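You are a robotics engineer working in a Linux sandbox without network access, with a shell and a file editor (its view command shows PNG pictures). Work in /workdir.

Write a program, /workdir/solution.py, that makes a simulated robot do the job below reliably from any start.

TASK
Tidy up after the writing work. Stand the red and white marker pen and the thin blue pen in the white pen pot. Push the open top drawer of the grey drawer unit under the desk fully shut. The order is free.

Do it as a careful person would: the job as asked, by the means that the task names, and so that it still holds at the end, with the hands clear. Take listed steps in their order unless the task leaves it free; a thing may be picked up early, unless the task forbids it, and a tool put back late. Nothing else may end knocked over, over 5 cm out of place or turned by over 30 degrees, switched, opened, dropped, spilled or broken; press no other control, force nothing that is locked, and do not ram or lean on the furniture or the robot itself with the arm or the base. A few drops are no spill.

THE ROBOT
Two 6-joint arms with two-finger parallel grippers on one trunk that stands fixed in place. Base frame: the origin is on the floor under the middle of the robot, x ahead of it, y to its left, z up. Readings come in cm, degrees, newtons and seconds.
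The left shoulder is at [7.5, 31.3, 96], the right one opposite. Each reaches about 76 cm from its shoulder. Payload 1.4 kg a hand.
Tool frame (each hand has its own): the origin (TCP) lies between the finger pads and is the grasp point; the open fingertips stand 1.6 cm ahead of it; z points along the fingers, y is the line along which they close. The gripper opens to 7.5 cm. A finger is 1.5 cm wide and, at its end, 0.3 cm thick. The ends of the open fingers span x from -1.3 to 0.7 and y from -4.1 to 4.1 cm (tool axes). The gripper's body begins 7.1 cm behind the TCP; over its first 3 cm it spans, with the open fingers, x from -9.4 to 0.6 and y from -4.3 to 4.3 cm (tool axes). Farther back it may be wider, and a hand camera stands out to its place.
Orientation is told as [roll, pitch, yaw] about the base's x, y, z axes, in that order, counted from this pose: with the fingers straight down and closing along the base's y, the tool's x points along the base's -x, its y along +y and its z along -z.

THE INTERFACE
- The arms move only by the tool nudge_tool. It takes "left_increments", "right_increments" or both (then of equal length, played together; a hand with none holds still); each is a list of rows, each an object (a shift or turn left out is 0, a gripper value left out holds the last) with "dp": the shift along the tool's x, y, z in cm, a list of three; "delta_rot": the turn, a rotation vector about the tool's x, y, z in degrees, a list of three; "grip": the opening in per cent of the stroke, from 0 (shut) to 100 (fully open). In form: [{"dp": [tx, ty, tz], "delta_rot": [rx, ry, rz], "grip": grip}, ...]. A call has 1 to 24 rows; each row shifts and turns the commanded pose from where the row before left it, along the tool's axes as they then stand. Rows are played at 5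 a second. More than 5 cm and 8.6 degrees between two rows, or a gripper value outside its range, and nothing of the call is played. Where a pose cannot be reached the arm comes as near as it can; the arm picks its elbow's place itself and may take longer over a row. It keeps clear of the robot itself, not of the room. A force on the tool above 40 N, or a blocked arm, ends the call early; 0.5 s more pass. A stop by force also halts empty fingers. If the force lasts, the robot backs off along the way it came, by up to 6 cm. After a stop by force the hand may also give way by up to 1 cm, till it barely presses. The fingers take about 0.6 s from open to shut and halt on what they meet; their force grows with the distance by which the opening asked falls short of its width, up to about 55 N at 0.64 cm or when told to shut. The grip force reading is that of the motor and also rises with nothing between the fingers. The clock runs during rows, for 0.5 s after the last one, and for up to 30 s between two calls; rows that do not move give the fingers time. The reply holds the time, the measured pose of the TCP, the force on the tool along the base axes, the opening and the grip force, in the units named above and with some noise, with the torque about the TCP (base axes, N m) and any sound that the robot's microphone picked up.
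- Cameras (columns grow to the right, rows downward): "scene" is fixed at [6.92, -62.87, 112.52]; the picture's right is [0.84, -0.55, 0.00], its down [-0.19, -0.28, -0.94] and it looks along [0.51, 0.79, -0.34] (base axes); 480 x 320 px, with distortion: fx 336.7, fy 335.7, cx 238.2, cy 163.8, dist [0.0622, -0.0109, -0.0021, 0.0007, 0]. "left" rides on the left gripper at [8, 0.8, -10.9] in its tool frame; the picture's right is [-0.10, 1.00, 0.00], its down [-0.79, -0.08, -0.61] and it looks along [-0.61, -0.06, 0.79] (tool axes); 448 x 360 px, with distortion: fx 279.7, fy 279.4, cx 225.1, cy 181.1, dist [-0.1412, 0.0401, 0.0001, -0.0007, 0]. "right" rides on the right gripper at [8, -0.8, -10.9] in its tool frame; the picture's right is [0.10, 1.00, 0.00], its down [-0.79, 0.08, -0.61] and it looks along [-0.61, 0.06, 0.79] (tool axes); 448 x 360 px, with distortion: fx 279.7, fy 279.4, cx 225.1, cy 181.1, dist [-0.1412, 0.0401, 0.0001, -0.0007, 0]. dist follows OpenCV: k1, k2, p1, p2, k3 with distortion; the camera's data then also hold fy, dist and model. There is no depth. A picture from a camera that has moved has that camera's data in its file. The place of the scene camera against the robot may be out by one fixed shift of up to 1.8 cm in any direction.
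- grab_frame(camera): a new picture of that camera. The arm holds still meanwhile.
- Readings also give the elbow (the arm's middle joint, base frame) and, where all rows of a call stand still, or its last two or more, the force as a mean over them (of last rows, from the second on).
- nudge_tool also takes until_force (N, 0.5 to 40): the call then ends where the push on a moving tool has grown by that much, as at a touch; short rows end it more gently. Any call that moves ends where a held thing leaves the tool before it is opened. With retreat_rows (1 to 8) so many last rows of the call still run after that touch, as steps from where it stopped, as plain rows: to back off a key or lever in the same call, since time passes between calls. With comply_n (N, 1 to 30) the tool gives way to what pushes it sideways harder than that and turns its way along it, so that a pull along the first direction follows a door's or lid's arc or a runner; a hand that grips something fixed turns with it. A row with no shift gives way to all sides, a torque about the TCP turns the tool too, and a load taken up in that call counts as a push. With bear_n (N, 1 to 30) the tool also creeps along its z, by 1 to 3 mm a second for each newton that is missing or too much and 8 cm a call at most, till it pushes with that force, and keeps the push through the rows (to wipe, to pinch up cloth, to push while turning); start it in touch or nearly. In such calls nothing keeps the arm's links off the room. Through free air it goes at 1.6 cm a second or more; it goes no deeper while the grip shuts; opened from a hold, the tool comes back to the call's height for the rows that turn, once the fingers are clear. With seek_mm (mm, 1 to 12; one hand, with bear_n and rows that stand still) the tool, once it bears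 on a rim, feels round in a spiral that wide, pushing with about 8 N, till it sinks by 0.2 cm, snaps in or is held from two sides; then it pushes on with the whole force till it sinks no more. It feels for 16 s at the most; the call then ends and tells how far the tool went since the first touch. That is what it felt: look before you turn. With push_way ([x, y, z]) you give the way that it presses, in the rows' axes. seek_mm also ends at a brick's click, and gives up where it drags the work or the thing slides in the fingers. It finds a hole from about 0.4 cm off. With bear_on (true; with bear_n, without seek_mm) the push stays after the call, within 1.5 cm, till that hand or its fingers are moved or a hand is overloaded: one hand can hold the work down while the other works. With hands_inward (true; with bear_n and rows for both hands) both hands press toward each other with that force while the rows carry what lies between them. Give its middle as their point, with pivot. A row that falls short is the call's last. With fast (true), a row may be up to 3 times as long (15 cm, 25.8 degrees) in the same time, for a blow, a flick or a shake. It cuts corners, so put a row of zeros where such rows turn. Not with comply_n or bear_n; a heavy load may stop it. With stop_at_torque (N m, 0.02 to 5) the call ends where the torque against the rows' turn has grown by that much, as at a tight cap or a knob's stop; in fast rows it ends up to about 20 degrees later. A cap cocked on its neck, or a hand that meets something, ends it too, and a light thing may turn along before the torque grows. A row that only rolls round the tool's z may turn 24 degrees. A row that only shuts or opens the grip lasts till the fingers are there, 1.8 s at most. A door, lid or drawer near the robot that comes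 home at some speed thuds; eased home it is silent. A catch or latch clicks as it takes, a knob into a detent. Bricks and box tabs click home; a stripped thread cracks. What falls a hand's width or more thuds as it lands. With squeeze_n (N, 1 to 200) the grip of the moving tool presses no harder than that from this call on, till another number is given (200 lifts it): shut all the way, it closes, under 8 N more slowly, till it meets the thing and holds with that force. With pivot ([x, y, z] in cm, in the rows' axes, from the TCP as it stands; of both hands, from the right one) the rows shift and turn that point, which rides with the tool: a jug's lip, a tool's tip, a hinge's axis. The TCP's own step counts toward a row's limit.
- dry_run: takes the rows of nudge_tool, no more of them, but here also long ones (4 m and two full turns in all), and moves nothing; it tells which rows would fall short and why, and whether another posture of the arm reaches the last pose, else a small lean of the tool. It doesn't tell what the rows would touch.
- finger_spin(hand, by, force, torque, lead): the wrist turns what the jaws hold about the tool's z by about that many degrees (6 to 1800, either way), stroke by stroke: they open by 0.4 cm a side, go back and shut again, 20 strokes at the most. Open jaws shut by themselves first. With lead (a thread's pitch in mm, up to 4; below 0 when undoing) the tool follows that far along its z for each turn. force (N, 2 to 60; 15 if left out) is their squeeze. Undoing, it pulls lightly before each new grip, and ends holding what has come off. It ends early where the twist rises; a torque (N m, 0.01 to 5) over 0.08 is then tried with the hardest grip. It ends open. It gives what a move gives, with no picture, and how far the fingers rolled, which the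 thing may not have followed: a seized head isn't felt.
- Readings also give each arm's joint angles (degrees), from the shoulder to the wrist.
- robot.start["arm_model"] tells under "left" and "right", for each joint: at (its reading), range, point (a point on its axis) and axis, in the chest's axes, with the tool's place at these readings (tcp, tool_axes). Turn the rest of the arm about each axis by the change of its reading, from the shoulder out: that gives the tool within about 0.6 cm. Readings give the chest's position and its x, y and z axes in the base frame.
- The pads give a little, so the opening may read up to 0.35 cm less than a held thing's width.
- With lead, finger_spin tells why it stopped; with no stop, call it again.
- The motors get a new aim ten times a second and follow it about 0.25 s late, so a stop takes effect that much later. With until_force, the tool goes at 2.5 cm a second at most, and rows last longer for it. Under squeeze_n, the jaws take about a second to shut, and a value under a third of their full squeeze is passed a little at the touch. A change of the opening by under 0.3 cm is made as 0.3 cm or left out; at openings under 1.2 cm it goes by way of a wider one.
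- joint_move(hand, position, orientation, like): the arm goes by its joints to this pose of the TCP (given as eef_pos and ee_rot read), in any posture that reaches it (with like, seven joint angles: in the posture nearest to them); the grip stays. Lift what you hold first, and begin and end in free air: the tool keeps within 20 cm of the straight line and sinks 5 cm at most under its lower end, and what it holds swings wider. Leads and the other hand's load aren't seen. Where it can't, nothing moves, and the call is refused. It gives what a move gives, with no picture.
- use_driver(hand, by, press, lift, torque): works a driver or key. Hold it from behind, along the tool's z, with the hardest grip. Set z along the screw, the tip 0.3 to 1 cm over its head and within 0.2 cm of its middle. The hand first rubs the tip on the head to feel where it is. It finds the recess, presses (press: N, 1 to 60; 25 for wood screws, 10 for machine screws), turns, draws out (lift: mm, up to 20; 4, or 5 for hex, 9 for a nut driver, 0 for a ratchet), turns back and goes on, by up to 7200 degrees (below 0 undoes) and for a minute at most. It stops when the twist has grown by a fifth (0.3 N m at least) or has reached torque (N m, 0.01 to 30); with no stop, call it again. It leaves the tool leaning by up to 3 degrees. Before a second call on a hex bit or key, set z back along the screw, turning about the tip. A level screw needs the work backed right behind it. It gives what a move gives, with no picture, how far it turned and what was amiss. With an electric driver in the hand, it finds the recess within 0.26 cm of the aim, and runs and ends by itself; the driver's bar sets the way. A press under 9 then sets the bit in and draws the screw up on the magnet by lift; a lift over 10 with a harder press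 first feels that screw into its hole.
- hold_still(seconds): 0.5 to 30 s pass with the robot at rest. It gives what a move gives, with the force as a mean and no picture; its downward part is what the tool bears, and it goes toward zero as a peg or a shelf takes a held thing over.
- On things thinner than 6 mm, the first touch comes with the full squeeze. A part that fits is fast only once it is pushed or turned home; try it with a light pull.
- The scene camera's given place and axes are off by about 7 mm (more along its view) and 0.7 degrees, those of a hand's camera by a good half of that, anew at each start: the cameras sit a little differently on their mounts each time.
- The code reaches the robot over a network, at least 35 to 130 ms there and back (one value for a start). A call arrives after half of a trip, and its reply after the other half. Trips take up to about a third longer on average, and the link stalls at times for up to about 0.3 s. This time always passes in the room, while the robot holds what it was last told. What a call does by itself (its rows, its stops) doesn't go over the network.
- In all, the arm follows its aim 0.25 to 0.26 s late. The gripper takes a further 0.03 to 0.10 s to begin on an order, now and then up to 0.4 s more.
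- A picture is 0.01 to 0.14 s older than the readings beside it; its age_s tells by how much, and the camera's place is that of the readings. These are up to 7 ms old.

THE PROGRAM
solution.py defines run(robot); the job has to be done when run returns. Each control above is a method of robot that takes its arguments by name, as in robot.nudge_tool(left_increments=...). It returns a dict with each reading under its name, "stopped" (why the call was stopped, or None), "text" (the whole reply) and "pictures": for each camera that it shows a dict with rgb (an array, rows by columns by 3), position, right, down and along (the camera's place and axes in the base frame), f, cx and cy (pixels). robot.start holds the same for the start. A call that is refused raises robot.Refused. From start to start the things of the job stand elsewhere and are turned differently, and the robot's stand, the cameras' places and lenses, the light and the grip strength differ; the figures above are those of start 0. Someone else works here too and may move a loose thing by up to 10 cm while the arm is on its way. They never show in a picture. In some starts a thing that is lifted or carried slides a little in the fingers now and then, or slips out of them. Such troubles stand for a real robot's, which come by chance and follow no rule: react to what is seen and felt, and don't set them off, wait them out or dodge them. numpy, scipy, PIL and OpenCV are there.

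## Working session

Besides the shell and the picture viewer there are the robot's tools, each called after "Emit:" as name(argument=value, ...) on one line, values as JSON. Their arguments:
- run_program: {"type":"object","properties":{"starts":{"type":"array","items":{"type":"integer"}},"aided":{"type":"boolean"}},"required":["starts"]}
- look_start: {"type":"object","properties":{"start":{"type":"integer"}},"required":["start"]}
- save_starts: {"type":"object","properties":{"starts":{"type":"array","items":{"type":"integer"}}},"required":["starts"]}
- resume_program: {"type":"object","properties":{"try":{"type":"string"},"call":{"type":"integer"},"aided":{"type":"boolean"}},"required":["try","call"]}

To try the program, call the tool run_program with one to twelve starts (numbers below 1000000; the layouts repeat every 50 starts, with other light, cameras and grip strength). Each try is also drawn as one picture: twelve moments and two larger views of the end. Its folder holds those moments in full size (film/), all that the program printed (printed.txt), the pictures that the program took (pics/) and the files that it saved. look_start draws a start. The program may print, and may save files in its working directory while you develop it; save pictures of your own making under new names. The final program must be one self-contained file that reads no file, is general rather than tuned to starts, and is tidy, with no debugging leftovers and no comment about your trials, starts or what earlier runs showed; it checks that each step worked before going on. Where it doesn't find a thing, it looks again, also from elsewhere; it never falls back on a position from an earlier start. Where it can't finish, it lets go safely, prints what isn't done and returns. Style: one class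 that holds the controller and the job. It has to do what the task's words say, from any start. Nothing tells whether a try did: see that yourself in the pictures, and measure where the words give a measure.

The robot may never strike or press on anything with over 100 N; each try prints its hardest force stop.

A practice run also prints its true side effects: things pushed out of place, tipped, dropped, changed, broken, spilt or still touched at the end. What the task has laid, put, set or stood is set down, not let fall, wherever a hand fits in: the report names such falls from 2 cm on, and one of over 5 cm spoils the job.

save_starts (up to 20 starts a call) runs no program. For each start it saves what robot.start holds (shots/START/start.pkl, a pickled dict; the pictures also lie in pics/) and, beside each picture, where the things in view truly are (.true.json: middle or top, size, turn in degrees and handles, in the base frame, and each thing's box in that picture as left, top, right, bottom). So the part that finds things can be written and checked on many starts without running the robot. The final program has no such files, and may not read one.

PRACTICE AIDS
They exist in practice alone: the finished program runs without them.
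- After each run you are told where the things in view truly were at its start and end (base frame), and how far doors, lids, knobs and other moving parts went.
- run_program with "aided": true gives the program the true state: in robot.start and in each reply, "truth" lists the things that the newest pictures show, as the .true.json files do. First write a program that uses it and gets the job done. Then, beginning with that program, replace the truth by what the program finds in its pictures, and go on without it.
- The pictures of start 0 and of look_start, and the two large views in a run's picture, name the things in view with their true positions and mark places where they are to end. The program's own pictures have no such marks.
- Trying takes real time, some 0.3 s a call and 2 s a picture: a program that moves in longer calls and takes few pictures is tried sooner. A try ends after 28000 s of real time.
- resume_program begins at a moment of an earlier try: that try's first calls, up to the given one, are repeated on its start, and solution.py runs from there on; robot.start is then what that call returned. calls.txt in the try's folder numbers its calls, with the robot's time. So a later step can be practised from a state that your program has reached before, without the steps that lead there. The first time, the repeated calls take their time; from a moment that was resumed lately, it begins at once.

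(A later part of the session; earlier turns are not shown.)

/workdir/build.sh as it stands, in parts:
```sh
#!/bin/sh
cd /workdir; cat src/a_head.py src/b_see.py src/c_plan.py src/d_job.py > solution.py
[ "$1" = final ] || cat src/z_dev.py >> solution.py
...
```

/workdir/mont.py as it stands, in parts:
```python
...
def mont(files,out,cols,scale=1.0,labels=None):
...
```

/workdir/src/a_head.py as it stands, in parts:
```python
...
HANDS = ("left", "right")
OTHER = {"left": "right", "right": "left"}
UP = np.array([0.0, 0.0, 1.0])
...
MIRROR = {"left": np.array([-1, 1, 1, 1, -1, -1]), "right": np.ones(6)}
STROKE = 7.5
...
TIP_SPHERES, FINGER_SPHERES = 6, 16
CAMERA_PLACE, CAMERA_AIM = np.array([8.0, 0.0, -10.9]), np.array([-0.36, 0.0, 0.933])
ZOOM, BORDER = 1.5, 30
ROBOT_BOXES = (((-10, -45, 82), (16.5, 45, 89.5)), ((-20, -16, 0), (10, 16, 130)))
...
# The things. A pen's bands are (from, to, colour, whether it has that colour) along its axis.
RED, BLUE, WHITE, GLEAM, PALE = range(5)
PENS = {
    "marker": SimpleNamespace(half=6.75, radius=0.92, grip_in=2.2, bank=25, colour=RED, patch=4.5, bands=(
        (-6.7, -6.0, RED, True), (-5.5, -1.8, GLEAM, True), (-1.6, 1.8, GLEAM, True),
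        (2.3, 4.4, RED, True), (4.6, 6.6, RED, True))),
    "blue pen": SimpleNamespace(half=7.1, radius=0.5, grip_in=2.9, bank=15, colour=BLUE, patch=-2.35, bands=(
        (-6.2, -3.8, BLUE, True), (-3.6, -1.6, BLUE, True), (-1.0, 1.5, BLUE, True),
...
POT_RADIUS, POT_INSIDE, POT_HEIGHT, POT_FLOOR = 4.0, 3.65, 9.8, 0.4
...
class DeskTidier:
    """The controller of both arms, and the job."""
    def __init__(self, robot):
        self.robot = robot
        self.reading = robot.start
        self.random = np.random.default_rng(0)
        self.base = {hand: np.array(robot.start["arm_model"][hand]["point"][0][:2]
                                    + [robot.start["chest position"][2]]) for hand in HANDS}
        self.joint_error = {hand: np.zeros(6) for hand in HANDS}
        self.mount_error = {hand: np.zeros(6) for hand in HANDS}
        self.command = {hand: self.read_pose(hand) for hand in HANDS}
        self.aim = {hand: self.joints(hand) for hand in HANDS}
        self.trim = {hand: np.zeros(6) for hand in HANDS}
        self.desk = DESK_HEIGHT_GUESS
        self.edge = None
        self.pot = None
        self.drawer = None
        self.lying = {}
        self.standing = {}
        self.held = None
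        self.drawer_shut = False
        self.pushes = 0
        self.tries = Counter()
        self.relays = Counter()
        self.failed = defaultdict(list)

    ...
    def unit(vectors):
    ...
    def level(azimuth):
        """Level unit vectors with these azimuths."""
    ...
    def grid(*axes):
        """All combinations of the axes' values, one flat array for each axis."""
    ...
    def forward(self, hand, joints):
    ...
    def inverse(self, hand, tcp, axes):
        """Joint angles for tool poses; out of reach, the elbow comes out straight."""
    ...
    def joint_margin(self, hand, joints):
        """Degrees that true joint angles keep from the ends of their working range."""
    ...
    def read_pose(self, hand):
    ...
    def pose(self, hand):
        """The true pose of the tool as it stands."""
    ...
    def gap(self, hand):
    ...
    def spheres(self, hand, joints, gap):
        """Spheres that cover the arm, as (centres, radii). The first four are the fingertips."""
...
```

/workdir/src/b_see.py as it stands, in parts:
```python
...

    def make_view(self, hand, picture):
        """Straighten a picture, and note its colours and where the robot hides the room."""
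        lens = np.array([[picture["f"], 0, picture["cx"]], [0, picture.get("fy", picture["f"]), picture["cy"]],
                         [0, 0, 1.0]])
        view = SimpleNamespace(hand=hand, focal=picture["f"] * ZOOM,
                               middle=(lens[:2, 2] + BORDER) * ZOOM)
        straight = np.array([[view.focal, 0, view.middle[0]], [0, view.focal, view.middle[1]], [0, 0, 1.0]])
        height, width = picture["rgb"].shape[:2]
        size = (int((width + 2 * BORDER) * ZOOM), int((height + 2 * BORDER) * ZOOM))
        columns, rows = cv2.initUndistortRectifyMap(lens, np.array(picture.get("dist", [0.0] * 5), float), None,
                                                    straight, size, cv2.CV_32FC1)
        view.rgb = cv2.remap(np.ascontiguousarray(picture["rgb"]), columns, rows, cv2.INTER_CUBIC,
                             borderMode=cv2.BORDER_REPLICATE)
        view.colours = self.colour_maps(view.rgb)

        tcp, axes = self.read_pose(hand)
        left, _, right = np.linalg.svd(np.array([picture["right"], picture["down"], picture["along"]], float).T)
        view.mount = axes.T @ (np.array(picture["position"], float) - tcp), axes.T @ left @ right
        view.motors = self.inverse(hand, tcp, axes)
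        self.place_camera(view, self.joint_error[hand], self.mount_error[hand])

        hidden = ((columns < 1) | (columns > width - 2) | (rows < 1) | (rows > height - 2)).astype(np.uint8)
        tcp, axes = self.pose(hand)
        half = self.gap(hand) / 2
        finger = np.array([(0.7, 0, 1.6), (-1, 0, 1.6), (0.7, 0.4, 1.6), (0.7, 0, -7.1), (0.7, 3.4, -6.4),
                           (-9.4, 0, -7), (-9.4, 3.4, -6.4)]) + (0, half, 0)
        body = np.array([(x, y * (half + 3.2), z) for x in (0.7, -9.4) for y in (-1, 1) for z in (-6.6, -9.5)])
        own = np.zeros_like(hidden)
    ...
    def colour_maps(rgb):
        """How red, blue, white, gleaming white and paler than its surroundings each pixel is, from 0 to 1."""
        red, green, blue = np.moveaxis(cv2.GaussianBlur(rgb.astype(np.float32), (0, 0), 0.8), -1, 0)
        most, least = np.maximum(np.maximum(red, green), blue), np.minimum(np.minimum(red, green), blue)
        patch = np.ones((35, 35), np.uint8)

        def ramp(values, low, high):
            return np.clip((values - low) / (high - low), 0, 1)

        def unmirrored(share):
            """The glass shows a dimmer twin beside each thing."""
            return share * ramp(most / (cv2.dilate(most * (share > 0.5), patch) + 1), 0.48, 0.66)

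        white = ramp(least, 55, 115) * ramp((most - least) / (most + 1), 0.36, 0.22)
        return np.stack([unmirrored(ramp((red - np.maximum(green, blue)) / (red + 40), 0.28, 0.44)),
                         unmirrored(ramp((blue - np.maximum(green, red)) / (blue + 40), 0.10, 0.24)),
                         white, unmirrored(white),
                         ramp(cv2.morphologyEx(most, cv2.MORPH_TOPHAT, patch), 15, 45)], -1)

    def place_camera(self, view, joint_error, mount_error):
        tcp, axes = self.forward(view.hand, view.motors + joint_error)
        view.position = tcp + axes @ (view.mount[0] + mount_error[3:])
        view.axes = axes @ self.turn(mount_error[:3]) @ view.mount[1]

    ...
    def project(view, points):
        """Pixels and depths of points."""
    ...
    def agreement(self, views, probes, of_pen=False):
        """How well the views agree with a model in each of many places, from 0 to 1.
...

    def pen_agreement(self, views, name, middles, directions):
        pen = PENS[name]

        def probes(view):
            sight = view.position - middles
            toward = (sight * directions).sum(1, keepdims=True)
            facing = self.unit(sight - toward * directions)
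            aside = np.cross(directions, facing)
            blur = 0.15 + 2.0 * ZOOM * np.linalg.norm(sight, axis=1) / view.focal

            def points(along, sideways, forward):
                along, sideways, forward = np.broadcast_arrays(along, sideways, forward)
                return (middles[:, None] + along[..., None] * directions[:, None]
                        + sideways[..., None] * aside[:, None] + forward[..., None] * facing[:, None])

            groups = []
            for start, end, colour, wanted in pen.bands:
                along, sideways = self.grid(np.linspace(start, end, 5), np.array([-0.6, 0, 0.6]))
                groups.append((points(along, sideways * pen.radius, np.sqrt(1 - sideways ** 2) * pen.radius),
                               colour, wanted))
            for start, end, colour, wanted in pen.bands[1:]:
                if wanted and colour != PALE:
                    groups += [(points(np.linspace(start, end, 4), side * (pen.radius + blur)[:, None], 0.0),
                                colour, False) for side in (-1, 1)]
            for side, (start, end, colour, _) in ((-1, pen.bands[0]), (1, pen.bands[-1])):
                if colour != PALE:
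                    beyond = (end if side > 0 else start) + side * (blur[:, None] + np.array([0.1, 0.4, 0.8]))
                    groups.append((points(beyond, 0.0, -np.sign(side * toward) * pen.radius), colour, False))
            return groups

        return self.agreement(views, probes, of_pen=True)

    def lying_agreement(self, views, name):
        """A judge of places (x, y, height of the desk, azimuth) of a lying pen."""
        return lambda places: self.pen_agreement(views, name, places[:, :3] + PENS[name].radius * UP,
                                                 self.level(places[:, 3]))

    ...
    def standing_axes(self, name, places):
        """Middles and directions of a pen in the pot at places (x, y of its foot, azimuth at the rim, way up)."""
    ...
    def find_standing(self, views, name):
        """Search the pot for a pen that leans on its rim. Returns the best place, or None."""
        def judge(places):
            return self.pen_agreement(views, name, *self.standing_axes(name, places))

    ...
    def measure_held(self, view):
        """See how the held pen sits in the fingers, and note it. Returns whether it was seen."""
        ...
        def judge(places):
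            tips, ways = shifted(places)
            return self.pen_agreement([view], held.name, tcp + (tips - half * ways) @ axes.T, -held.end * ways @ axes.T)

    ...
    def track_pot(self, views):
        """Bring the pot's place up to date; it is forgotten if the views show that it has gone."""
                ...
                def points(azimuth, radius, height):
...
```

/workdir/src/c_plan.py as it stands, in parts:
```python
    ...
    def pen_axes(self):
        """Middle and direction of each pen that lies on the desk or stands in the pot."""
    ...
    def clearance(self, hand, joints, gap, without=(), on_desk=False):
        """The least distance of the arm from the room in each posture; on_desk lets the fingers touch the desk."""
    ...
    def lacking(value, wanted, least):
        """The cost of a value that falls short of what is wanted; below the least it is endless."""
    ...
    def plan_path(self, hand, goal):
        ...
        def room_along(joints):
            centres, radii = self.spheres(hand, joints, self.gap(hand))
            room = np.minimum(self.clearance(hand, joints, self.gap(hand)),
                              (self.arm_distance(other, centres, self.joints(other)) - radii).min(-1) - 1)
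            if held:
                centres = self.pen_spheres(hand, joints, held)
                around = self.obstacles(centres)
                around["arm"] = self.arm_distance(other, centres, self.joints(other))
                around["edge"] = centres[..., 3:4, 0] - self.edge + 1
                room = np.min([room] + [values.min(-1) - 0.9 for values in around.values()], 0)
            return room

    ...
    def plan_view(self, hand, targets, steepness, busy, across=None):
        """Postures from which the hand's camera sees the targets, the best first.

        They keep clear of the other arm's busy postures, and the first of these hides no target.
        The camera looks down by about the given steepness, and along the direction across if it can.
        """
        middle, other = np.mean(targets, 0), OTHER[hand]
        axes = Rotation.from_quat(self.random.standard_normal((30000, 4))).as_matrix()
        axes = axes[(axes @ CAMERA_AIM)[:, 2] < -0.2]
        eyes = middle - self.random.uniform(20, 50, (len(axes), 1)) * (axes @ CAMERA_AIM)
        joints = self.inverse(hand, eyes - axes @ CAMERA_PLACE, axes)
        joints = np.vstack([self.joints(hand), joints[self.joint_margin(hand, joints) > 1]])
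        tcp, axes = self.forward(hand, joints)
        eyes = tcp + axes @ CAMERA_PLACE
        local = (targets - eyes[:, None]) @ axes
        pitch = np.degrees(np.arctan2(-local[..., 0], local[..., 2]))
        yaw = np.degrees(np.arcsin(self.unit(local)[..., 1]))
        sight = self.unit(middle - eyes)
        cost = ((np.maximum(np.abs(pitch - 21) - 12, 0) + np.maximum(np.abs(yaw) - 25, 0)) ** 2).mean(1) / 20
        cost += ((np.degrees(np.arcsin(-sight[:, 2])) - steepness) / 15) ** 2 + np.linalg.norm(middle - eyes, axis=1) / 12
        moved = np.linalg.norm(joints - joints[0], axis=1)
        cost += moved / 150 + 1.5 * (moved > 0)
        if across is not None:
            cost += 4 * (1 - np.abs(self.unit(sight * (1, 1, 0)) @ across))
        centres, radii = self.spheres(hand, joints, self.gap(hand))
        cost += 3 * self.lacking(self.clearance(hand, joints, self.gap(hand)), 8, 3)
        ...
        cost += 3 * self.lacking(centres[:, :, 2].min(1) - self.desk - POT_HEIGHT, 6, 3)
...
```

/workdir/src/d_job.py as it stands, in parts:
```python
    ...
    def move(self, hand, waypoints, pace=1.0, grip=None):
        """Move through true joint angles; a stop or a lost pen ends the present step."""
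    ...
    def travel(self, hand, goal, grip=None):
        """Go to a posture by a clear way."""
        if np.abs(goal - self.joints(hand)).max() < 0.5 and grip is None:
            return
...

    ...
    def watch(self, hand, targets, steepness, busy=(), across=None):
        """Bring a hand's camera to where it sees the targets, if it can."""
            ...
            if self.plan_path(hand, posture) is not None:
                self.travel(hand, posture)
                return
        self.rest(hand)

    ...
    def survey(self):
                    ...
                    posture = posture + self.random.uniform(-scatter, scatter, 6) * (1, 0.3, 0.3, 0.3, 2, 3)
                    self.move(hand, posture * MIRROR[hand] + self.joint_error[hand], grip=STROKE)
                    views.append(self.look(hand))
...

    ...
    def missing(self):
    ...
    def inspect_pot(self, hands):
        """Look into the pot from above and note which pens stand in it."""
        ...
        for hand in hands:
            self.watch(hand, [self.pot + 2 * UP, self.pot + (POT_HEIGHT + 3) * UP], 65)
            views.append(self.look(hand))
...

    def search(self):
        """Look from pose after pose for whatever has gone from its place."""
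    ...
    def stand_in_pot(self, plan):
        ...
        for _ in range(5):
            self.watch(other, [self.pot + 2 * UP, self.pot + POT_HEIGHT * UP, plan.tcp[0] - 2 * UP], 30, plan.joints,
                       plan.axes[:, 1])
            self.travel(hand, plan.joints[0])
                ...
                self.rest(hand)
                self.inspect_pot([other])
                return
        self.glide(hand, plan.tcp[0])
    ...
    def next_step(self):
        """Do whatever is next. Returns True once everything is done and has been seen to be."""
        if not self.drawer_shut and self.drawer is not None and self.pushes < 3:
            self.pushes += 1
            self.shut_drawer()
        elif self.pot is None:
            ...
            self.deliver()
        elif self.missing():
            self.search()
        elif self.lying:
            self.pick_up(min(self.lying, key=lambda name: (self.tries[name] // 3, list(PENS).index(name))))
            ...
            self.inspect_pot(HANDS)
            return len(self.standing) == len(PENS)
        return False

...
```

```bash
cd /workdir && head -80 runs/006_start1/printed.txt | cut -c1-260
```

```text
   calibrate: 628 [-0.3  0.6 -1.8 -1.4 -0.1  0.1] [-0.8  0.4 -1.1 -1.   0.6 -4.4]
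   survey: pot [53.9 -6.8 76.2] TRUE [53.2, -6.1, 80.9] -166.0 edge 44.99999999999993 drawer [31.6 -1.4 57.5] marker [ 46.9  12.7  76.2 273.9] TRUE [45.7, 13.1, 76.9] -86.0 blue pen [ 55.8 -18.2  76.4  24.8] TRUE [55.1, -17.5, 76.5] 25.0
[42] >> shut_drawer ()
   send left 78 rows {'until_force': 15} -> stopped in row 24 (left hand): the force on the tool changed by as much as was asked; the commanded pose now lies on the row's line, as far along as the tool got tcp [58.6 15.5 52.5] off [0. 0. 0.] F [-0.1, 0.2, -0.7
   send left 10 rows {'until_force': 15} -> stopped in row 4 (left hand): the force on the tool changed by as much as was asked; the commanded pose now lies on the row's line, as far along as the tool got tcp [58.7 15.5 52.5] off [0. 0. 0.] F [-1.2, 0.1, -0.4]
   send left 10 rows {'until_force': 20} -> stopped in row 4 (left hand): the force on the tool changed by as much as was asked; the commanded pose now lies on the row's line, as far along as the tool got tcp [58.6 15.5 52.3] off [0. 0. 0.] F [-0.4, -0.6, -1.1
[88] >> pick_up (marker)
   plan_grip: (left,[-1.  1. 10.  0.  0.])
   look #12 left
   look #13 right
   track_pot: [54.1 -6.6 76.2] TRUE [53.2, -6.1, 80.9] -166.0
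   track_lying: [ 46.9  12.3  76.2 273.7] TRUE [45.7, 13.1, 76.9] -86.0
   touch_down: -0.29 tcp [46.6 16.8 77.7] off [-0.  -0.   0.9] F [-2.1, -0.4, 6.4] gap 4.62 gf 0.2
   set_fingers: tcp [47.  16.8 77.7] off [ 0.4 -0.1  0.9] F [-1.8, -0.2, 5.4] gap 2.82 gf 0.0
   set_fingers: tcp [46.7 16.7 77.7] off [ 0.1 -0.2  0.9] F [-4.2, 1.3, 4.8] gap 1.61 gf 22.0
[109] >> stand_in_pot ()
   look #14 right
   track_pot: [53.7 -7.  76.2] TRUE [53.2, -6.1, 80.9] -166.0
   measure_held: False dtip [0. 0. 0.] swing 0 middle [54.1 -6.5 95.2] up [ 0.1  0.  57. ] TRUE [53.0, -5.8, 95.2] -84.0
   touch_down: -0.41 tcp [53.5 -6.5 87.5] off [ 0.1 -0.2  0.8] F [-3.0, 1.7, 3.2] gap 1.61 gf 20.9
   look #15 right
   track_pot: [53.8 -7.  76.2] TRUE [53.2, -6.1, 80.9] -166.0
[131] >> let_go ()
   set_fingers: tcp [53.5 -6.5 87.4] off [ 0.1 -0.2  0.8] F [-1.3, 1.0, 3.1] gap 3.3 gf 0.0
[140] >> inspect_pot ()
   look #16 right
   track_pot: [54.  -6.8 76.2] TRUE [53.2, -6.1, 80.9] -166.0
   find_standing: marker {place=[  2.7  -2.1 220.9  -1. ] fit=0.69 worst=0.02 seen=1.00} TRUE [52.9, -6.5, 83.1] -74.0
[143] >> pick_up (blue pen)
   plan_grip: (right,[-1. -1. 35.  0.  0.])
   look #17 right
   look #18 left
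   track_pot: [54.2 -7.4 76.2] TRUE [53.2, -6.1, 80.9] -166.0
   track_lying: [ 56.1 -18.3  76.2  24.2] TRUE [55.1, -17.5, 76.5] 25.0
   touch_down: -0.38 tcp [ 51.4 -20.5  77.5] off [-0.  -0.   0.8] F [-2.6, -1.6, 8.0] gap 3.81 gf 0.1
   set_fingers: tcp [ 51.5 -20.4  77.5] off [ 0.1 -0.   0.8] F [-2.3, -0.8, 6.8] gap 1.98 gf 0.1
   set_fingers: tcp [ 51.6 -20.4  77.5] off [0.3 0.  0.8] F [-4.0, -0.4, 5.8] gap 1.1 gf 26.8
[165] >> stand_in_pot ()
   look #19 left
   track_pot: [54.3 -6.9 76.2] TRUE [53.2, -6.1, 80.9] -166.0
   measure_held: False dtip [0. 0. 0.] swing 0 middle [54.7 -6.4 95.8] up [-0.1 -0.1 57. ] TRUE [53.6, -5.6, 95.5] -18.0
   touch_down: -0.03 tcp [53.9 -5.2 88.9] off [0.1 0.  1.2] F [0.7, 1.3, 2.7] gap 1.1 gf 26.3
   look #20 left
   track_pot: [54.4 -7.  76.2] TRUE [53.2, -6.1, 80.9] -166.0
[191] >> let_go ()
   set_fingers: tcp [53.9 -5.2 88.3] off [0.1 0.  0.6] F [-0.4, -0.8, 0.7] gap 2.51 gf 0.1
[200] >> inspect_pot ()
   look #21 left
   track_pot: [54.1 -6.8 76.2] TRUE [53.2, -6.1, 80.9] -166.0
   find_standing: marker None TRUE [52.0, -7.8, 83.2] 55.0
   find_standing: blue pen {place=[ -3.3  -1.9 121.7  -1. ] fit=0.73 worst=0.27 seen=1.00} TRUE [51.9, -4.5, 83.1] -27.0
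[203] >> search ()
   look #22 left
   look #23 left
   look #24 left
   look #25 left
   look #26 left
   look #27 right
   look #28 right
   look #29 right
   look #30 right
   look #31 right
[252] >> inspect_pot ()
   look #32 left
   look #33 right
   track_pot: [54.  -7.  76.2] TRUE [53.2, -6.1, 80.9] -166.0
   find_standing: marker None TRUE [52.0, -7.8, 83.2] 55.0
   find_standing: blue pen {place=[  1.7   0.8 132.9  -1. ] fit=0.84 worst=0.30 seen=1.00} TRUE [51.9, -4.5, 83.1] -27.0
[262] >> search ()
   look #34 left
   look #35 left
   look #36 left
   look #37 left
   look #38 left
   look #39 right
   look #40 right
   look #41 right
   look #42 right
   look #43 right
[314] >> inspect_pot ()
```

View /workdir/runs/006_start1/film.png

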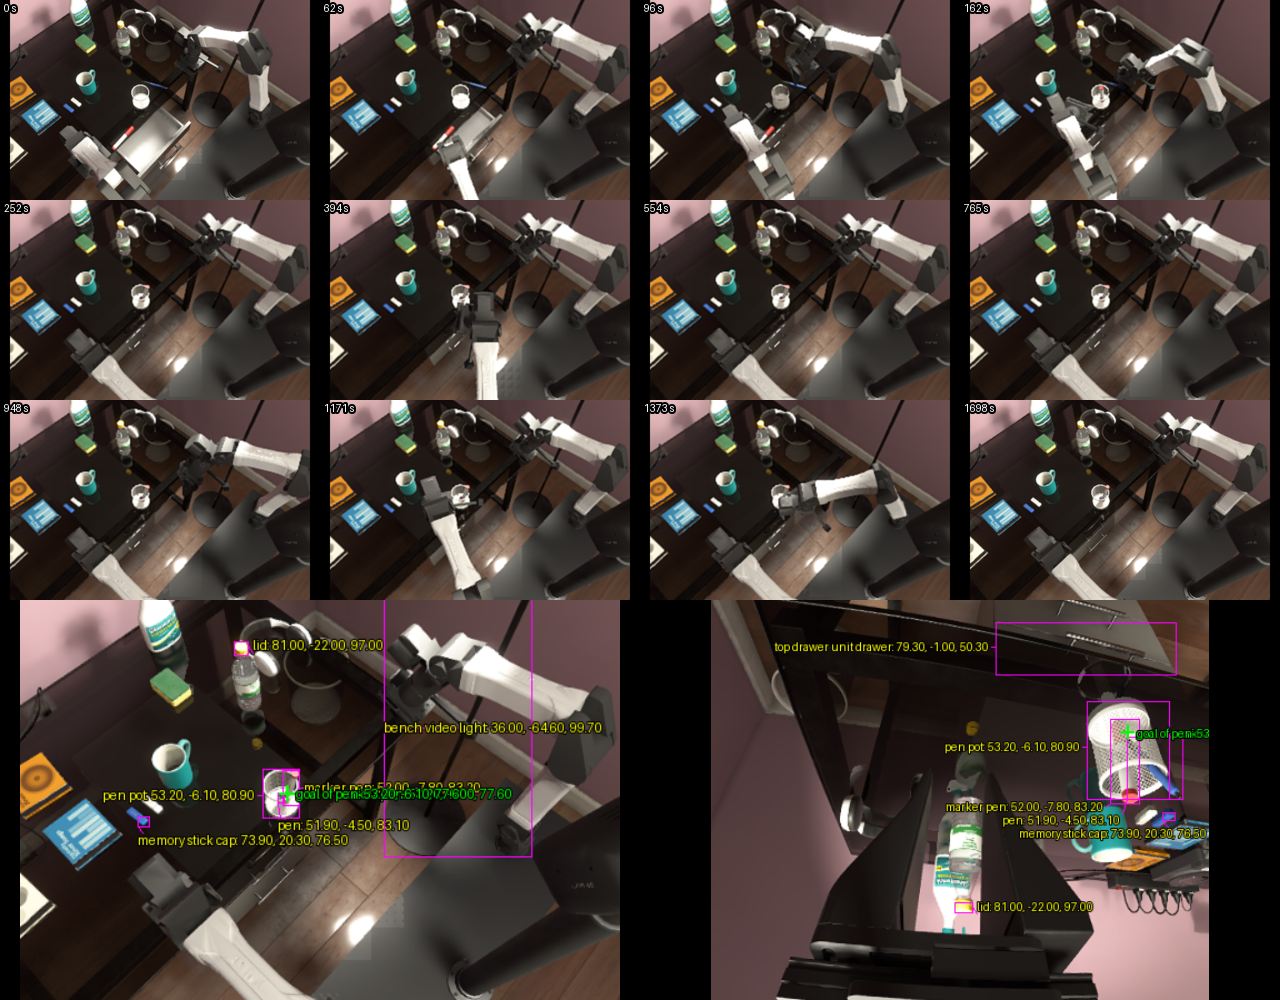

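```bash
cd /workdir && cat > lg.py <<'EOF'
import sys,pickle,types,numpy as np,cv2,copy
from util import load_start
from mont import mont
np.set_printoptions(precision=2,suppress=True,linewidth=200)
src=''.join(open(f'src/{n}.py').read() for n in ('a_head','b_see','c_plan','d_job')); M=types.ModuleType('m'); exec(compile(src,'all','exec'),M.__dict__)
def load(run): return pickle.load(open(f'runs/{run}/log.pkl','rb'))
def at(L,i):
    hand,pic,reading,state,truth=L[i]; T=M.DeskTidier.__new__(M.DeskTidier); T.__dict__.update(copy.deepcopy(state)); T.reading=reading
    return T,T.make_view(hand,pic),truth
def over(T,v,extra=()):
    im=v.rgb[...,::-1].copy(); hid=~np.isinf(v.free); e=cv2.Canny(hid.astype(np.uint8)*255,50,100)>0; im[e]=(0,140,255)
    def pl(X,c):
        p,d=T.project(v,np.array(X))
        if d.min()>1: cv2.polylines(im,[np.int32(p+.5)],False,c,1)
    if T.pot is not None:
        r=T.level(np.arange(0,361,15.))*4+T.pot; pl(r,(0,255,0)); pl(r+[0,0,9.8],(0,255,0))
    for n,(m,d) in T.pen_axes().items(): pl([m-M.PENS[n].half*d,m+M.PENS[n].half*d],(0,255,0))
    if T.held:
        p,R=T.pose(T.held.hand); pl([p+R@T.held.tip,p+R@(T.held.tip-2*M.PENS[T.held.name].half*T.held.way)],(0,255,255))
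    for X in extra: pl(X,(255,0,255))
    return im
if __name__=='__main__':
    L=load(sys.argv[1]); idx=list(map(int,sys.argv[2:])); mont([over(*at(L,i)[:2]) for i in idx],'v/l.png',min(3,len(idx)),0.75,idx)
EOF
python3 - <<'EOF'
import pickle,os; os.chdir('/workdir')
L=pickle.load(open('runs/006_start1/log.pkl','rb')); pickle.dump(L[:46],open('runs/006_start1/log.pkl','wb'))
EOF
python3 lg.py 006_start1 12 13 14 15 16 17 19 20 21
```

```text
(no output)
```

View /workdir/v/l.png

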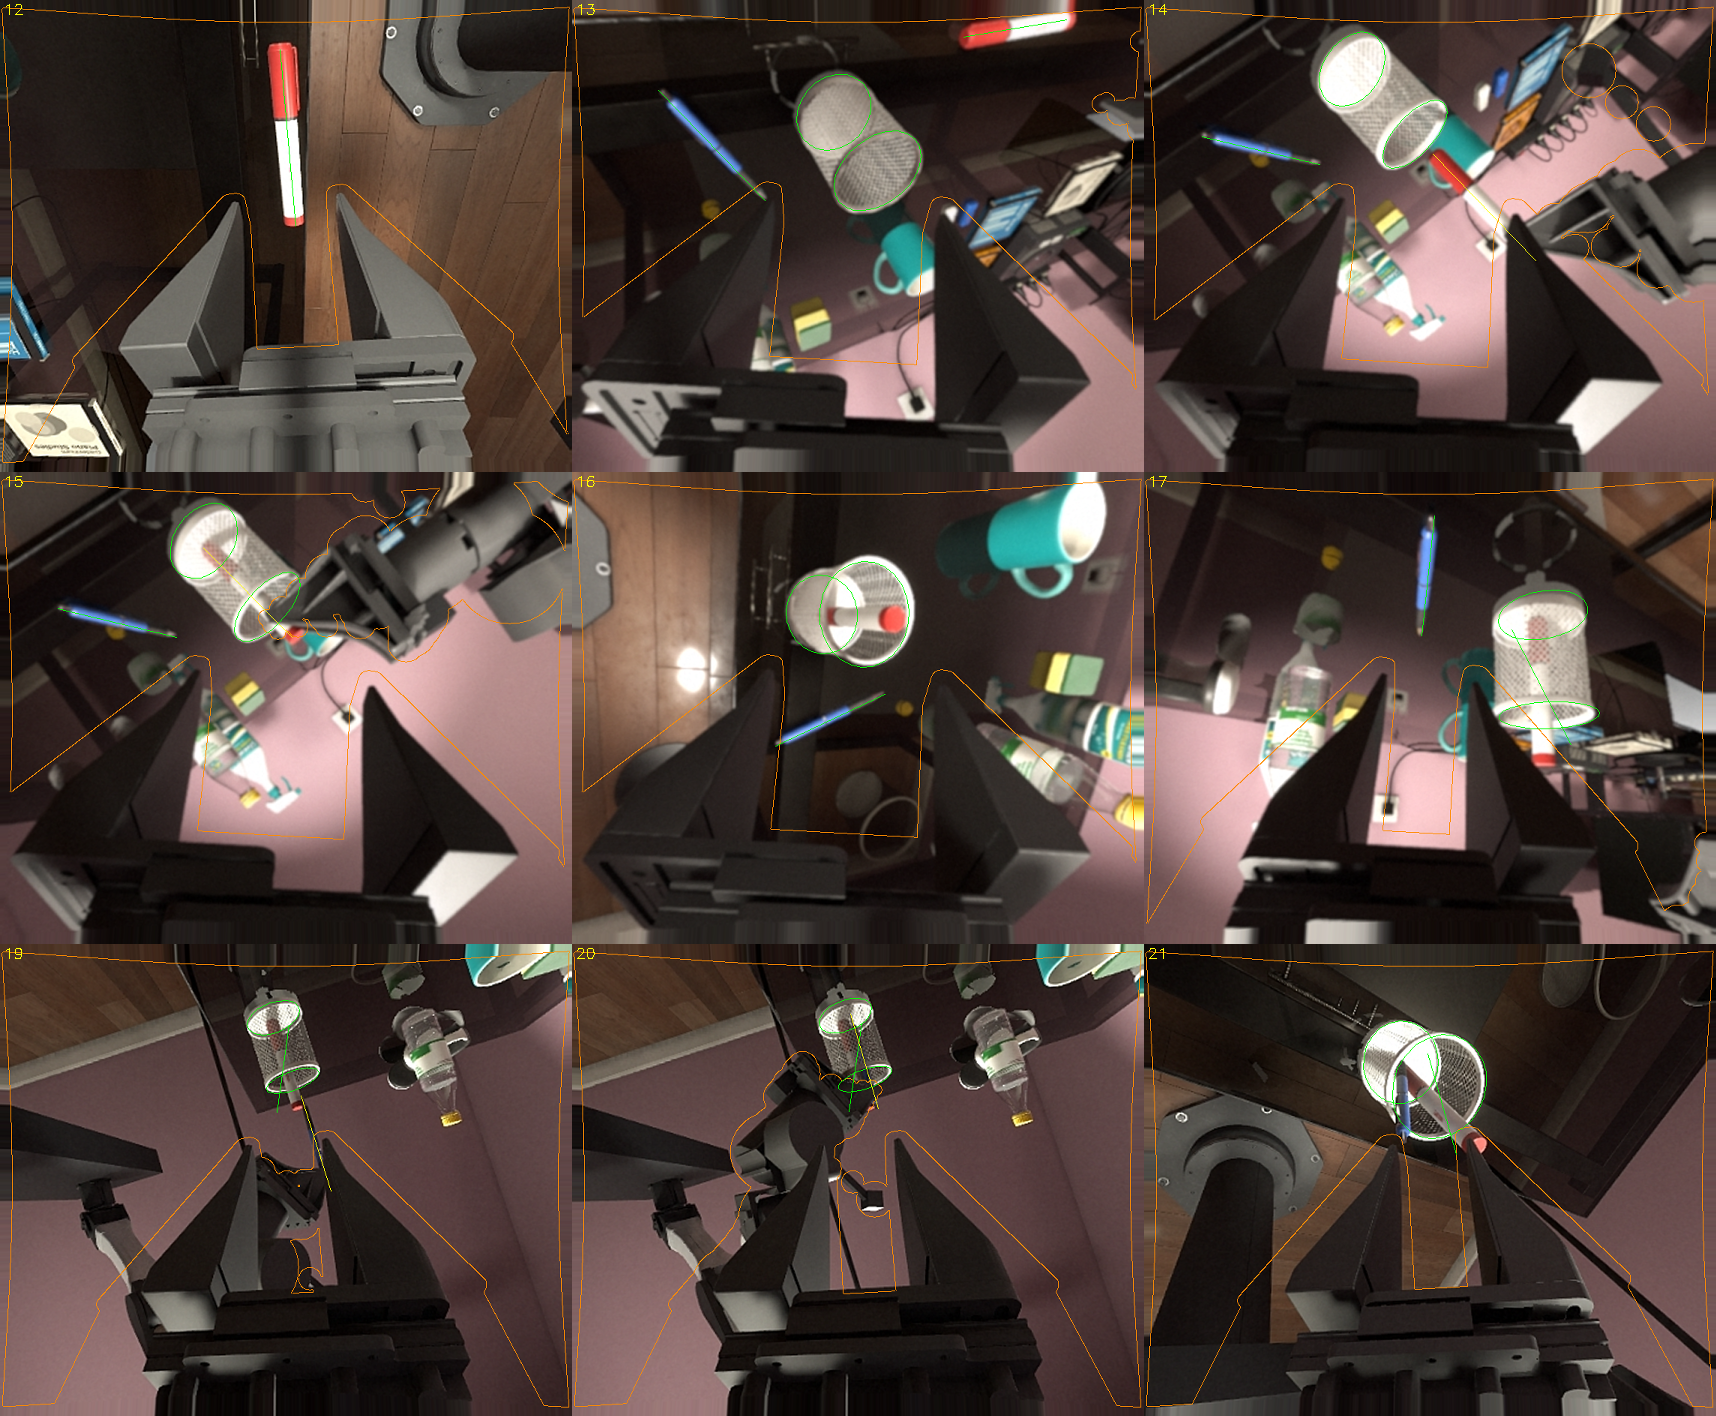

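```bash
cd /workdir && cat > zo.py <<'EOF'
from lg import *
def crop(T,v,c,size=11,out=330,gamma=1.0):
    p,d=T.project(v,np.array(c)); r=size/d*v.focal; s=out/(2*r)
    A=np.array([[s,0,out/2-s*p[0]],[0,s,out/2-s*p[1]]])
    return lambda im: cv2.warpAffine(im,A,(out,out),flags=cv2.INTER_LINEAR)
def maps(v):
    c=v.colours; return np.uint8(255*np.clip(np.stack([c[...,1]+.5*c[...,3],.5*c[...,3],c[...,0]+.5*c[...,3]],-1),0,1))
if __name__=='__main__':
    L=load(sys.argv[1]); A=[];B=[]; idx=list(map(int,sys.argv[2:]))
    for i in idx:
        T,v,tr=at(L,i); c=T.pot+[0,0,8]
        if T.held: p,R=T.pose(T.held.hand); c=p+R@(T.held.tip-5*T.held.way)
        f=crop(T,v,c,9); A.append(f(np.uint8(255*(v.rgb[...,::-1]/255.)**.7))); B.append(f(maps(v)))
    mont(A+B,'v/z.png',len(idx),1,idx*2)
EOF
python3 zo.py 006_start1 14 19 21 32 33
```

```text
(no output)
```

View /workdir/v/z.png

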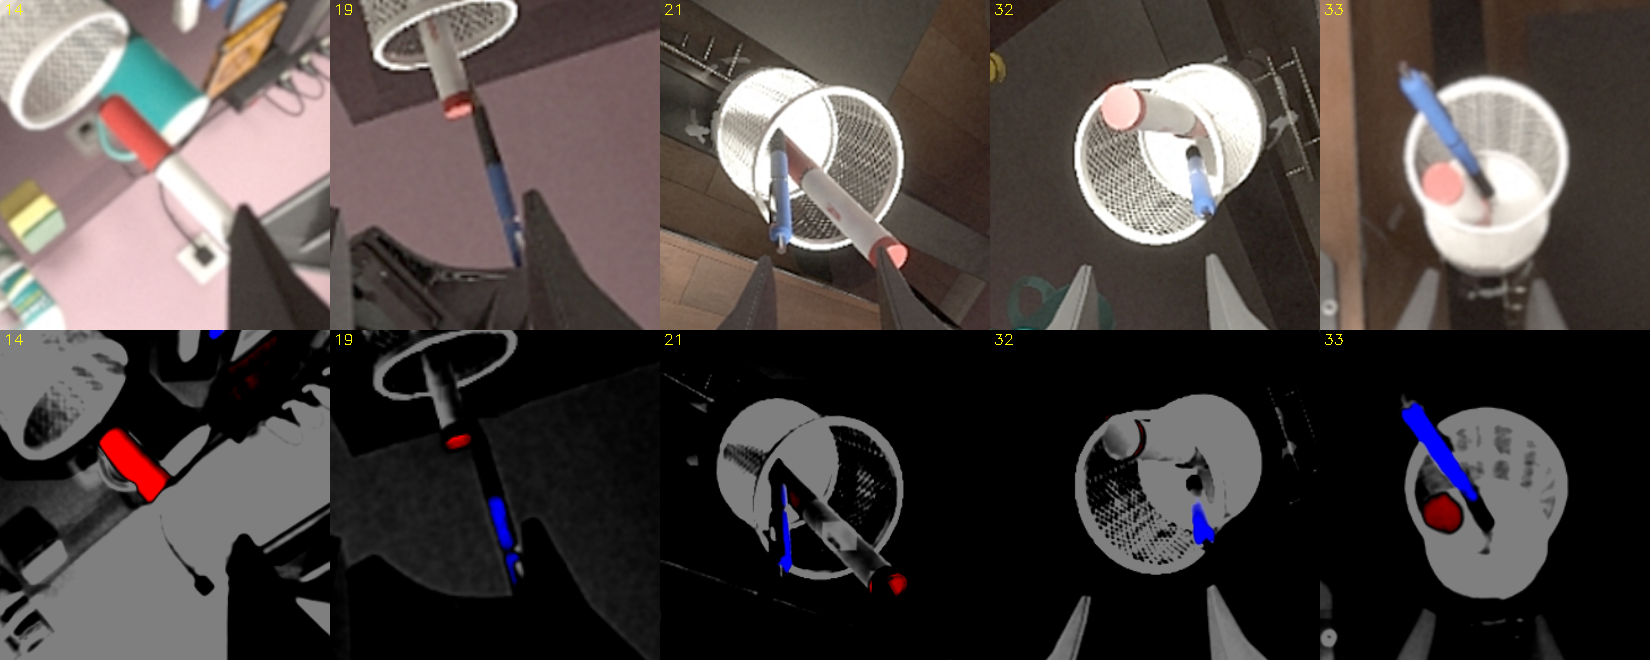

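```bash
cd /workdir && python3 - <<'EOF'
a=open('src/a_head.py').read(); b=open('src/b_see.py').read(); c=open('src/c_plan.py').read(); d=open('src/d_job.py').read()
def rep(s,old,new,n=1):
    assert s.count(old)>=1,old
    return s.replace(old,new)
a=rep(a,"CAMERA_PLACE, CAMERA_AIM = np.array([8.0, 0.0, -10.9]), np.array([-0.36, 0.0, 0.933])\n","")
a=rep(a,"RED, BLUE, WHITE, GLEAM, PALE = range(5)","RED, BLUE, WHITE, GLEAM, PALE, REDDISH, BLUISH = range(7)\nTINT = {RED: REDDISH, BLUE: BLUISH}")
a=rep(a,"        self.command = ","        self.mount = {hand: self.mount_of(hand, robot.start[\"pictures\"][hand]) for hand in HANDS}\n        self.command = ")
a=rep(a,"        self.drawer_shut = False\n        self.pushes = 0\n","        self.released = set()\n        self.drawer_shut = False\n")
b=rep(b,'''        tcp, axes = self.read_pose(hand)
        left, _, right = np.linalg.svd(np.array([picture["right"], picture["down"], picture["along"]], float).T)
        view.mount = axes.T @ (np.array(picture["position"], float) - tcp), axes.T @ left @ right
        view.motors = self.inverse(hand, tcp, axes)
''','''        view.mount, view.motors = self.mount_of(hand, picture), self.inverse(hand, *self.read_pose(hand))
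''')
b=rep(b,'''    def make_view(''','''    def mount_of(self, hand, picture):
        """The place and the axes of a hand's camera in its tool's frame."""
        tcp, axes = self.read_pose(hand)
        left, _, right = np.linalg.svd(np.array([picture["right"], picture["down"], picture["along"]], float).T)
        return axes.T @ (np.array(picture["position"], float) - tcp), axes.T @ left @ right

    def make_view(''')
i=b.index("        white = ramp(least"); j=b.index("    def place_camera")
b=b[:i]+'''        def tinted(values, least_tint):
            """Shade and glare leave only a tint against the surroundings."""
            contrast = cv2.morphologyEx(cv2.GaussianBlur(values, (0, 0), 1.2), cv2.MORPH_TOPHAT, patch, iterations=2)
            return ramp(contrast, 0.05, 0.2) * ramp(values, least_tint, least_tint + 0.1)

        redness, blueness = (red - np.maximum(green, blue)) / (red + 40), (blue - np.maximum(green, red)) / (blue + 40)
        white = ramp(least, 55, 115) * ramp((most - least) / (most + 1), 0.36, 0.22)
        return np.stack([unmirrored(ramp(redness, 0.28, 0.44)), unmirrored(ramp(blueness, 0.10, 0.24)),
                         white, unmirrored(white), ramp(cv2.morphologyEx(most, cv2.MORPH_TOPHAT, patch), 15, 45),
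                         tinted(redness - np.maximum(green - blue, 0) / (red + 40), 0.1), tinted(blueness, 0.01)], -1)

'''+b[j:]
b=rep(b,'"""How red, blue, white, gleaming white and paler than its surroundings each pixel is, from 0 to 1."""','"""How much each pixel has of each colour, from 0 to 1."""')
b=rep(b,'''    def pen_agreement(self, views, name, middles, directions):
        pen = PENS[name]
''','''    def pen_agreement(self, views, name, middles, directions, raised=False):
        """The agreement with a pen. Raised from the dark desk, only the tint of its coloured parts counts."""
        pen = PENS[name]
        bands = [(start, end, TINT[pen.colour], wanted and colour == pen.colour) if raised
                 else (start, end, colour, wanted) for start, end, colour, wanted in pen.bands]
''')
i=b.index("            groups = []\n            for start, end, colour, wanted in pen.bands:"); j=b.index("    def lying_agreement")
b=b[:i]+'''            groups = []
            for start, end, colour, wanted in bands:
                along, sideways = self.grid(np.linspace(start, end, 5), np.array([-0.6, 0, 0.6]))
                groups.append((points(along, sideways * pen.radius, np.sqrt(1 - sideways ** 2) * pen.radius),
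                               colour, wanted))
                if wanted and colour != PALE:
                    groups += [(points(np.linspace(start, end, 4), side * (pen.radius + blur)[:, None], 0.0),
                                colour, False) for side in (-1, 1)]
            for side, (start, end, colour, wanted) in ((-1, bands[0]), (1, bands[-1])):
                if wanted and colour != PALE:
                    last, steep = end if side > 0 else start, side * toward / np.linalg.norm(sight, axis=1)[:, None]
                    beyond = last + side * (blur[:, None] + np.array([0.1, 0.4, 0.8]))
                    groups.append((points(beyond, 0.0, -np.sign(steep) * pen.radius), colour, False))
                    if raised:
                        face = points(last, *(pen.radius * np.array([(0, 0.6, -0.6, 0, 0), (0, 0, 0, 0.6, -0.6)])))
                        groups.append((np.where(steep[..., None] > 0.25, face, view.position), colour, True))
            return groups

        return self.agreement(views, probes, of_pen=True)

'''+b[j:]
b=rep(b,"*self.standing_axes(name, places))","*self.standing_axes(name, places), raised=True)")
b=rep(b,"return self.pen_agreement([view], held.name, tcp + (tips - half * ways) @ axes.T, -held.end * ways @ axes.T)",
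 "return self.pen_agreement([view], held.name, tcp + (tips - half * ways) @ axes.T, held.end * -ways @ axes.T,\n                                      raised=True)")

i=c.index("        middle, other = np.mean(targets, 0)"); j=c.index("        moved = np.linalg.norm")
c=c[:i]+'''        middle, other, (camera, lens) = np.mean(targets, 0), OTHER[hand], self.mount[hand]
        axes = Rotation.from_quat(self.random.standard_normal((60000, 4))).as_matrix()
        aims = self.unit(self.random.uniform((-0.55, -0.5, 1), (0.55, -0.2, 1), (len(axes), 3)))
        eyes = middle - self.random.uniform(22, 52, (len(axes), 1)) * np.einsum("nij,nj->ni", axes @ lens, aims)
        joints = self.inverse(hand, eyes - axes @ camera, axes)
        joints = np.vstack([self.joints(hand), joints[(self.joint_margin(hand, joints) > 1) & (eyes[:, 2] > middle[2])]])
        tcp, axes = self.forward(hand, joints)
        eyes, sight = tcp + axes @ camera, self.unit(middle - tcp - axes @ camera)
        local = (targets - eyes[:, None]) @ axes @ lens
        across_view, down_view = np.abs(local[..., 0]), local[..., 1]
        beyond = np.max([across_view - 0.68 * local[..., 2], -down_view - 0.56 * local[..., 2],
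                         down_view + 0.26 * local[..., 2] - 0.6 * np.maximum(across_view - 0.1 * local[..., 2], 0)], 0)
        cost = np.clip(beyond, 0, 6).sum(1) * 2 + np.linalg.norm(middle - eyes, axis=1) / 10
        cost += ((np.degrees(np.arcsin(-sight[:, 2])) - steepness) / 12) ** 2
'''+c[j:]
c=rep(c,"centres, radii = self.spheres(hand, joints, self.gap(hand))\n        cost += 3 * self.lacking(self.clearance(hand, joints, self.gap(hand)), 8, 3)","centres, radii = self.spheres(hand, joints, 0)\n        cost += 3 * self.lacking(self.clearance(hand, joints, 0), 8, 3)")
d=rep(d,"                self.travel(hand, posture)\n                return\n","                self.travel(hand, posture, grip=0)\n                return\n")
d=rep(d,"        if np.abs(goal - self.joints(hand)).max() < 0.5 and grip is None:","        if np.abs(goal - self.joints(hand)).max() < 0.5 and (grip is None or abs(grip - self.gap(hand)) < 0.3):")
d=rep(d,"self.move(hand, posture * MIRROR[hand] + self.joint_error[hand], grip=STROKE)","self.move(hand, posture * MIRROR[hand] + self.joint_error[hand], grip=0)")
d=rep(d,"(POT_HEIGHT + 3) * UP], 65)","(POT_HEIGHT + 4) * UP], 48)")
d=rep(d,"                self.inspect_pot([other])\n","                self.released.add(held.name)\n                self.inspect_pot(HANDS)\n")
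d=rep(d,"self.watch(other, [self.pot + 2 * UP, self.pot + POT_HEIGHT * UP, plan.tcp[0] - 2 * UP], 30, plan.joints,\n                       plan.axes[:, 1])","self.watch(other, [self.pot, self.pot + (POT_HEIGHT + 3) * UP, plan.tcp[0]], 35, plan.joints, plan.axes[:, 1])")
d=rep(d,'''self.pushes < 3:
            self.pushes += 1
''','''self.tries["drawer"] < 3:
            self.tries["drawer"] += 1
''')
d=rep(d,'''        elif self.missing():
            self.search()
''','''        elif self.missing() and self.tries["search"] < 2:
            self.tries["search"] += 1
            self.search()
''')
d=rep(d,"            return len(self.standing) == len(PENS)\n","            return len(self.standing) == len(PENS) or self.tries[\"search\"] >= 2\n")
for n,s in (('a_head',a),('b_see',b),('c_plan',c),('d_job',d)): open(f'src/{n}.py','w').write(s)
z=open('zo.py').read().replace("c[...,1]+.5*c[...,3],.5*c[...,3],c[...,0]+.5*c[...,3]","c[...,6]+.2*c[...,2],.2*c[...,2],c[...,5]+.2*c[...,2]"); open('zo.py','w').write(z)
EOF
python3 zo.py 006_start1 14 19 21 32 33; cat > t6.py <<'EOF'
from lg import *
L=load('006_start1')
for i in (14,19):
    T,v,tr=at(L,i); T.track_pot([v]); bp=T.best_place
    def w(*a,**k):
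        r=bp(*a,**k); print(r); return r
    T.best_place=w; print(T.measure_held(v))
for idx in ((16,),(21,),(32,33),(44,45)):
    X=[at(L,i) for i in idx]; T=X[-1][0]; V=[x[1] for x in X]; T.track_pot(V); bp=T.best_place
    def w(*a,**k):
        r=bp(*a,**k); print('   ',r, T.standing_axes(n,r.place[None])[0][0]-T.pot); return r
    T.best_place=w
    for n,k in (('marker','marker pen'),('blue pen','pen')):
        print(idx,n,np.array(X[-1][2][k]['centre'])-[53.2,-6.1,76],X[-1][2][k]['yaw']); T.find_standing(V,n)
EOF
python3 t6.py
```

```text
namespace(place=array([-0.23,  0.02, -0.12]), fit=0.7585869394596058, worst=0.9703955581554999, seen=0.4)
namespace(place=array([-0.2 , -0.14,  0.92]), fit=0.7587024565690602, worst=0.9718911762420948, seen=0.4)
False
namespace(place=array([ 0.62, -0.43,  2.96]), fit=0.6924059620141096, worst=0.8014050789599149, seen=0.25)
namespace(place=array([ 1.52, -0.5 ,  2.89]), fit=0.6979078934716232, worst=0.5684931506849314, seen=0.25)
False
(16,) marker [-0.3 -0.4  7.1] -74.0
    namespace(place=array([-2.56, -2.09, 63.22, -1.  ]), fit=0.6091572705265769, worst=0.019230769230769232, seen=0.6) [0.04 0.95 6.58]
    namespace(place=array([-0.5 ,  3.4 , -5.12,  1.  ]), fit=0.6616168617036695, worst=0.019230769230769232, seen=0.6) [1.71 0.71 6.87]
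(16,) blue pen [  1.9 -11.4   0.5] 25.0
    namespace(place=array([ 1.09, -2.26, 20.77, -1.  ]), fit=0.5, worst=0.019230769230769232, seen=1.0) [2.41 0.15 7.15]
    namespace(place=array([ -3.07,   2.69, 273.97,   1.  ]), fit=0.5653673743951522, worst=0.019230769230769232, seen=0.5) [-0.68 -1.33  6.6 ]
(21,) marker [-1.2 -1.7  7.2] 55.0
    namespace(place=array([ -1.13,  -2.31, 157.17,  -1.  ]), fit=0.6773837071198684, worst=0.019230769230769232, seen=0.8) [-2.09  0.02  7.03]
    namespace(place=array([ -0.78,  -1.84, 101.38,   1.  ]), fit=0.6964808414952878, worst=0.21153846153846154, seen=0.8) [-0.62  1.18  6.8 ]
(21,) blue pen [-1.3  1.6  7.1] -27.0
    namespace(place=array([  1.63,   0.34, 151.5 ,  -1.  ]), fit=0.731722761516339, worst=0.023809523809523808, seen=1.0) [-1.41  1.14  6.97]
    namespace(place=array([-3.12, -1.61, 70.18,  1.  ]), fit=0.763252554625867, worst=0.5409284616127993, seen=0.75) [-0.28  1.42  6.59]
(32, 33) marker [-1.2 -1.7  7.2] 55.0
    namespace(place=array([ -2.77,   2.42, 273.64,  -1.  ]), fit=0.6648258498314865, worst=0.00980392156862745, seen=0.8) [-0.6  -1.15  6.66]
    namespace(place=array([ -0.75,   2.52, 205.57,   1.  ]), fit=0.6645186754982271, worst=0.019230769230769232, seen=0.8) [-1.92  0.    6.92]
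(32, 33) blue pen [-1.3  1.6  7.1] -27.0
    namespace(place=array([  1.24,   0.52, 137.24,  -1.  ]), fit=0.891856011763464, worst=0.696078431372549, seen=1.0) [-1.28  1.67  7.14]
    namespace(place=array([  1.47,   3.41, 163.1 ,   1.  ]), fit=0.7259265982593932, worst=0.5, seen=0.75) [-1.68  1.53  6.92]
(44, 45) marker [-1.2 -1.7  7.2] 55.0
    namespace(place=array([  0.99,  -1.9 , 250.93,  -1.  ]), fit=0.6888979430805864, worst=0.017045454545454544, seen=0.8) [-0.38 -2.4   7.36]
    namespace(place=array([ -0.14,   3.38, 296.63,   1.  ]), fit=0.6346063881211521, worst=0.019230769230769232, seen=0.6) [ 0.75 -0.6   6.58]
(44, 45) blue pen [-1.3  1.6  7.1] -27.0
    namespace(place=array([  0.08,  -3.57, 144.26,  -1.  ]), fit=0.7501259265954878, worst=0.3949098587036133, seen=1.0) [-1.66  0.13  6.65]
    namespace(place=array([  2.14,   3.12, 191.5 ,   1.  ]), fit=0.7281175597276708, worst=0.019230769230769232, seen=0.75) [-1.39  0.5   6.59]
```

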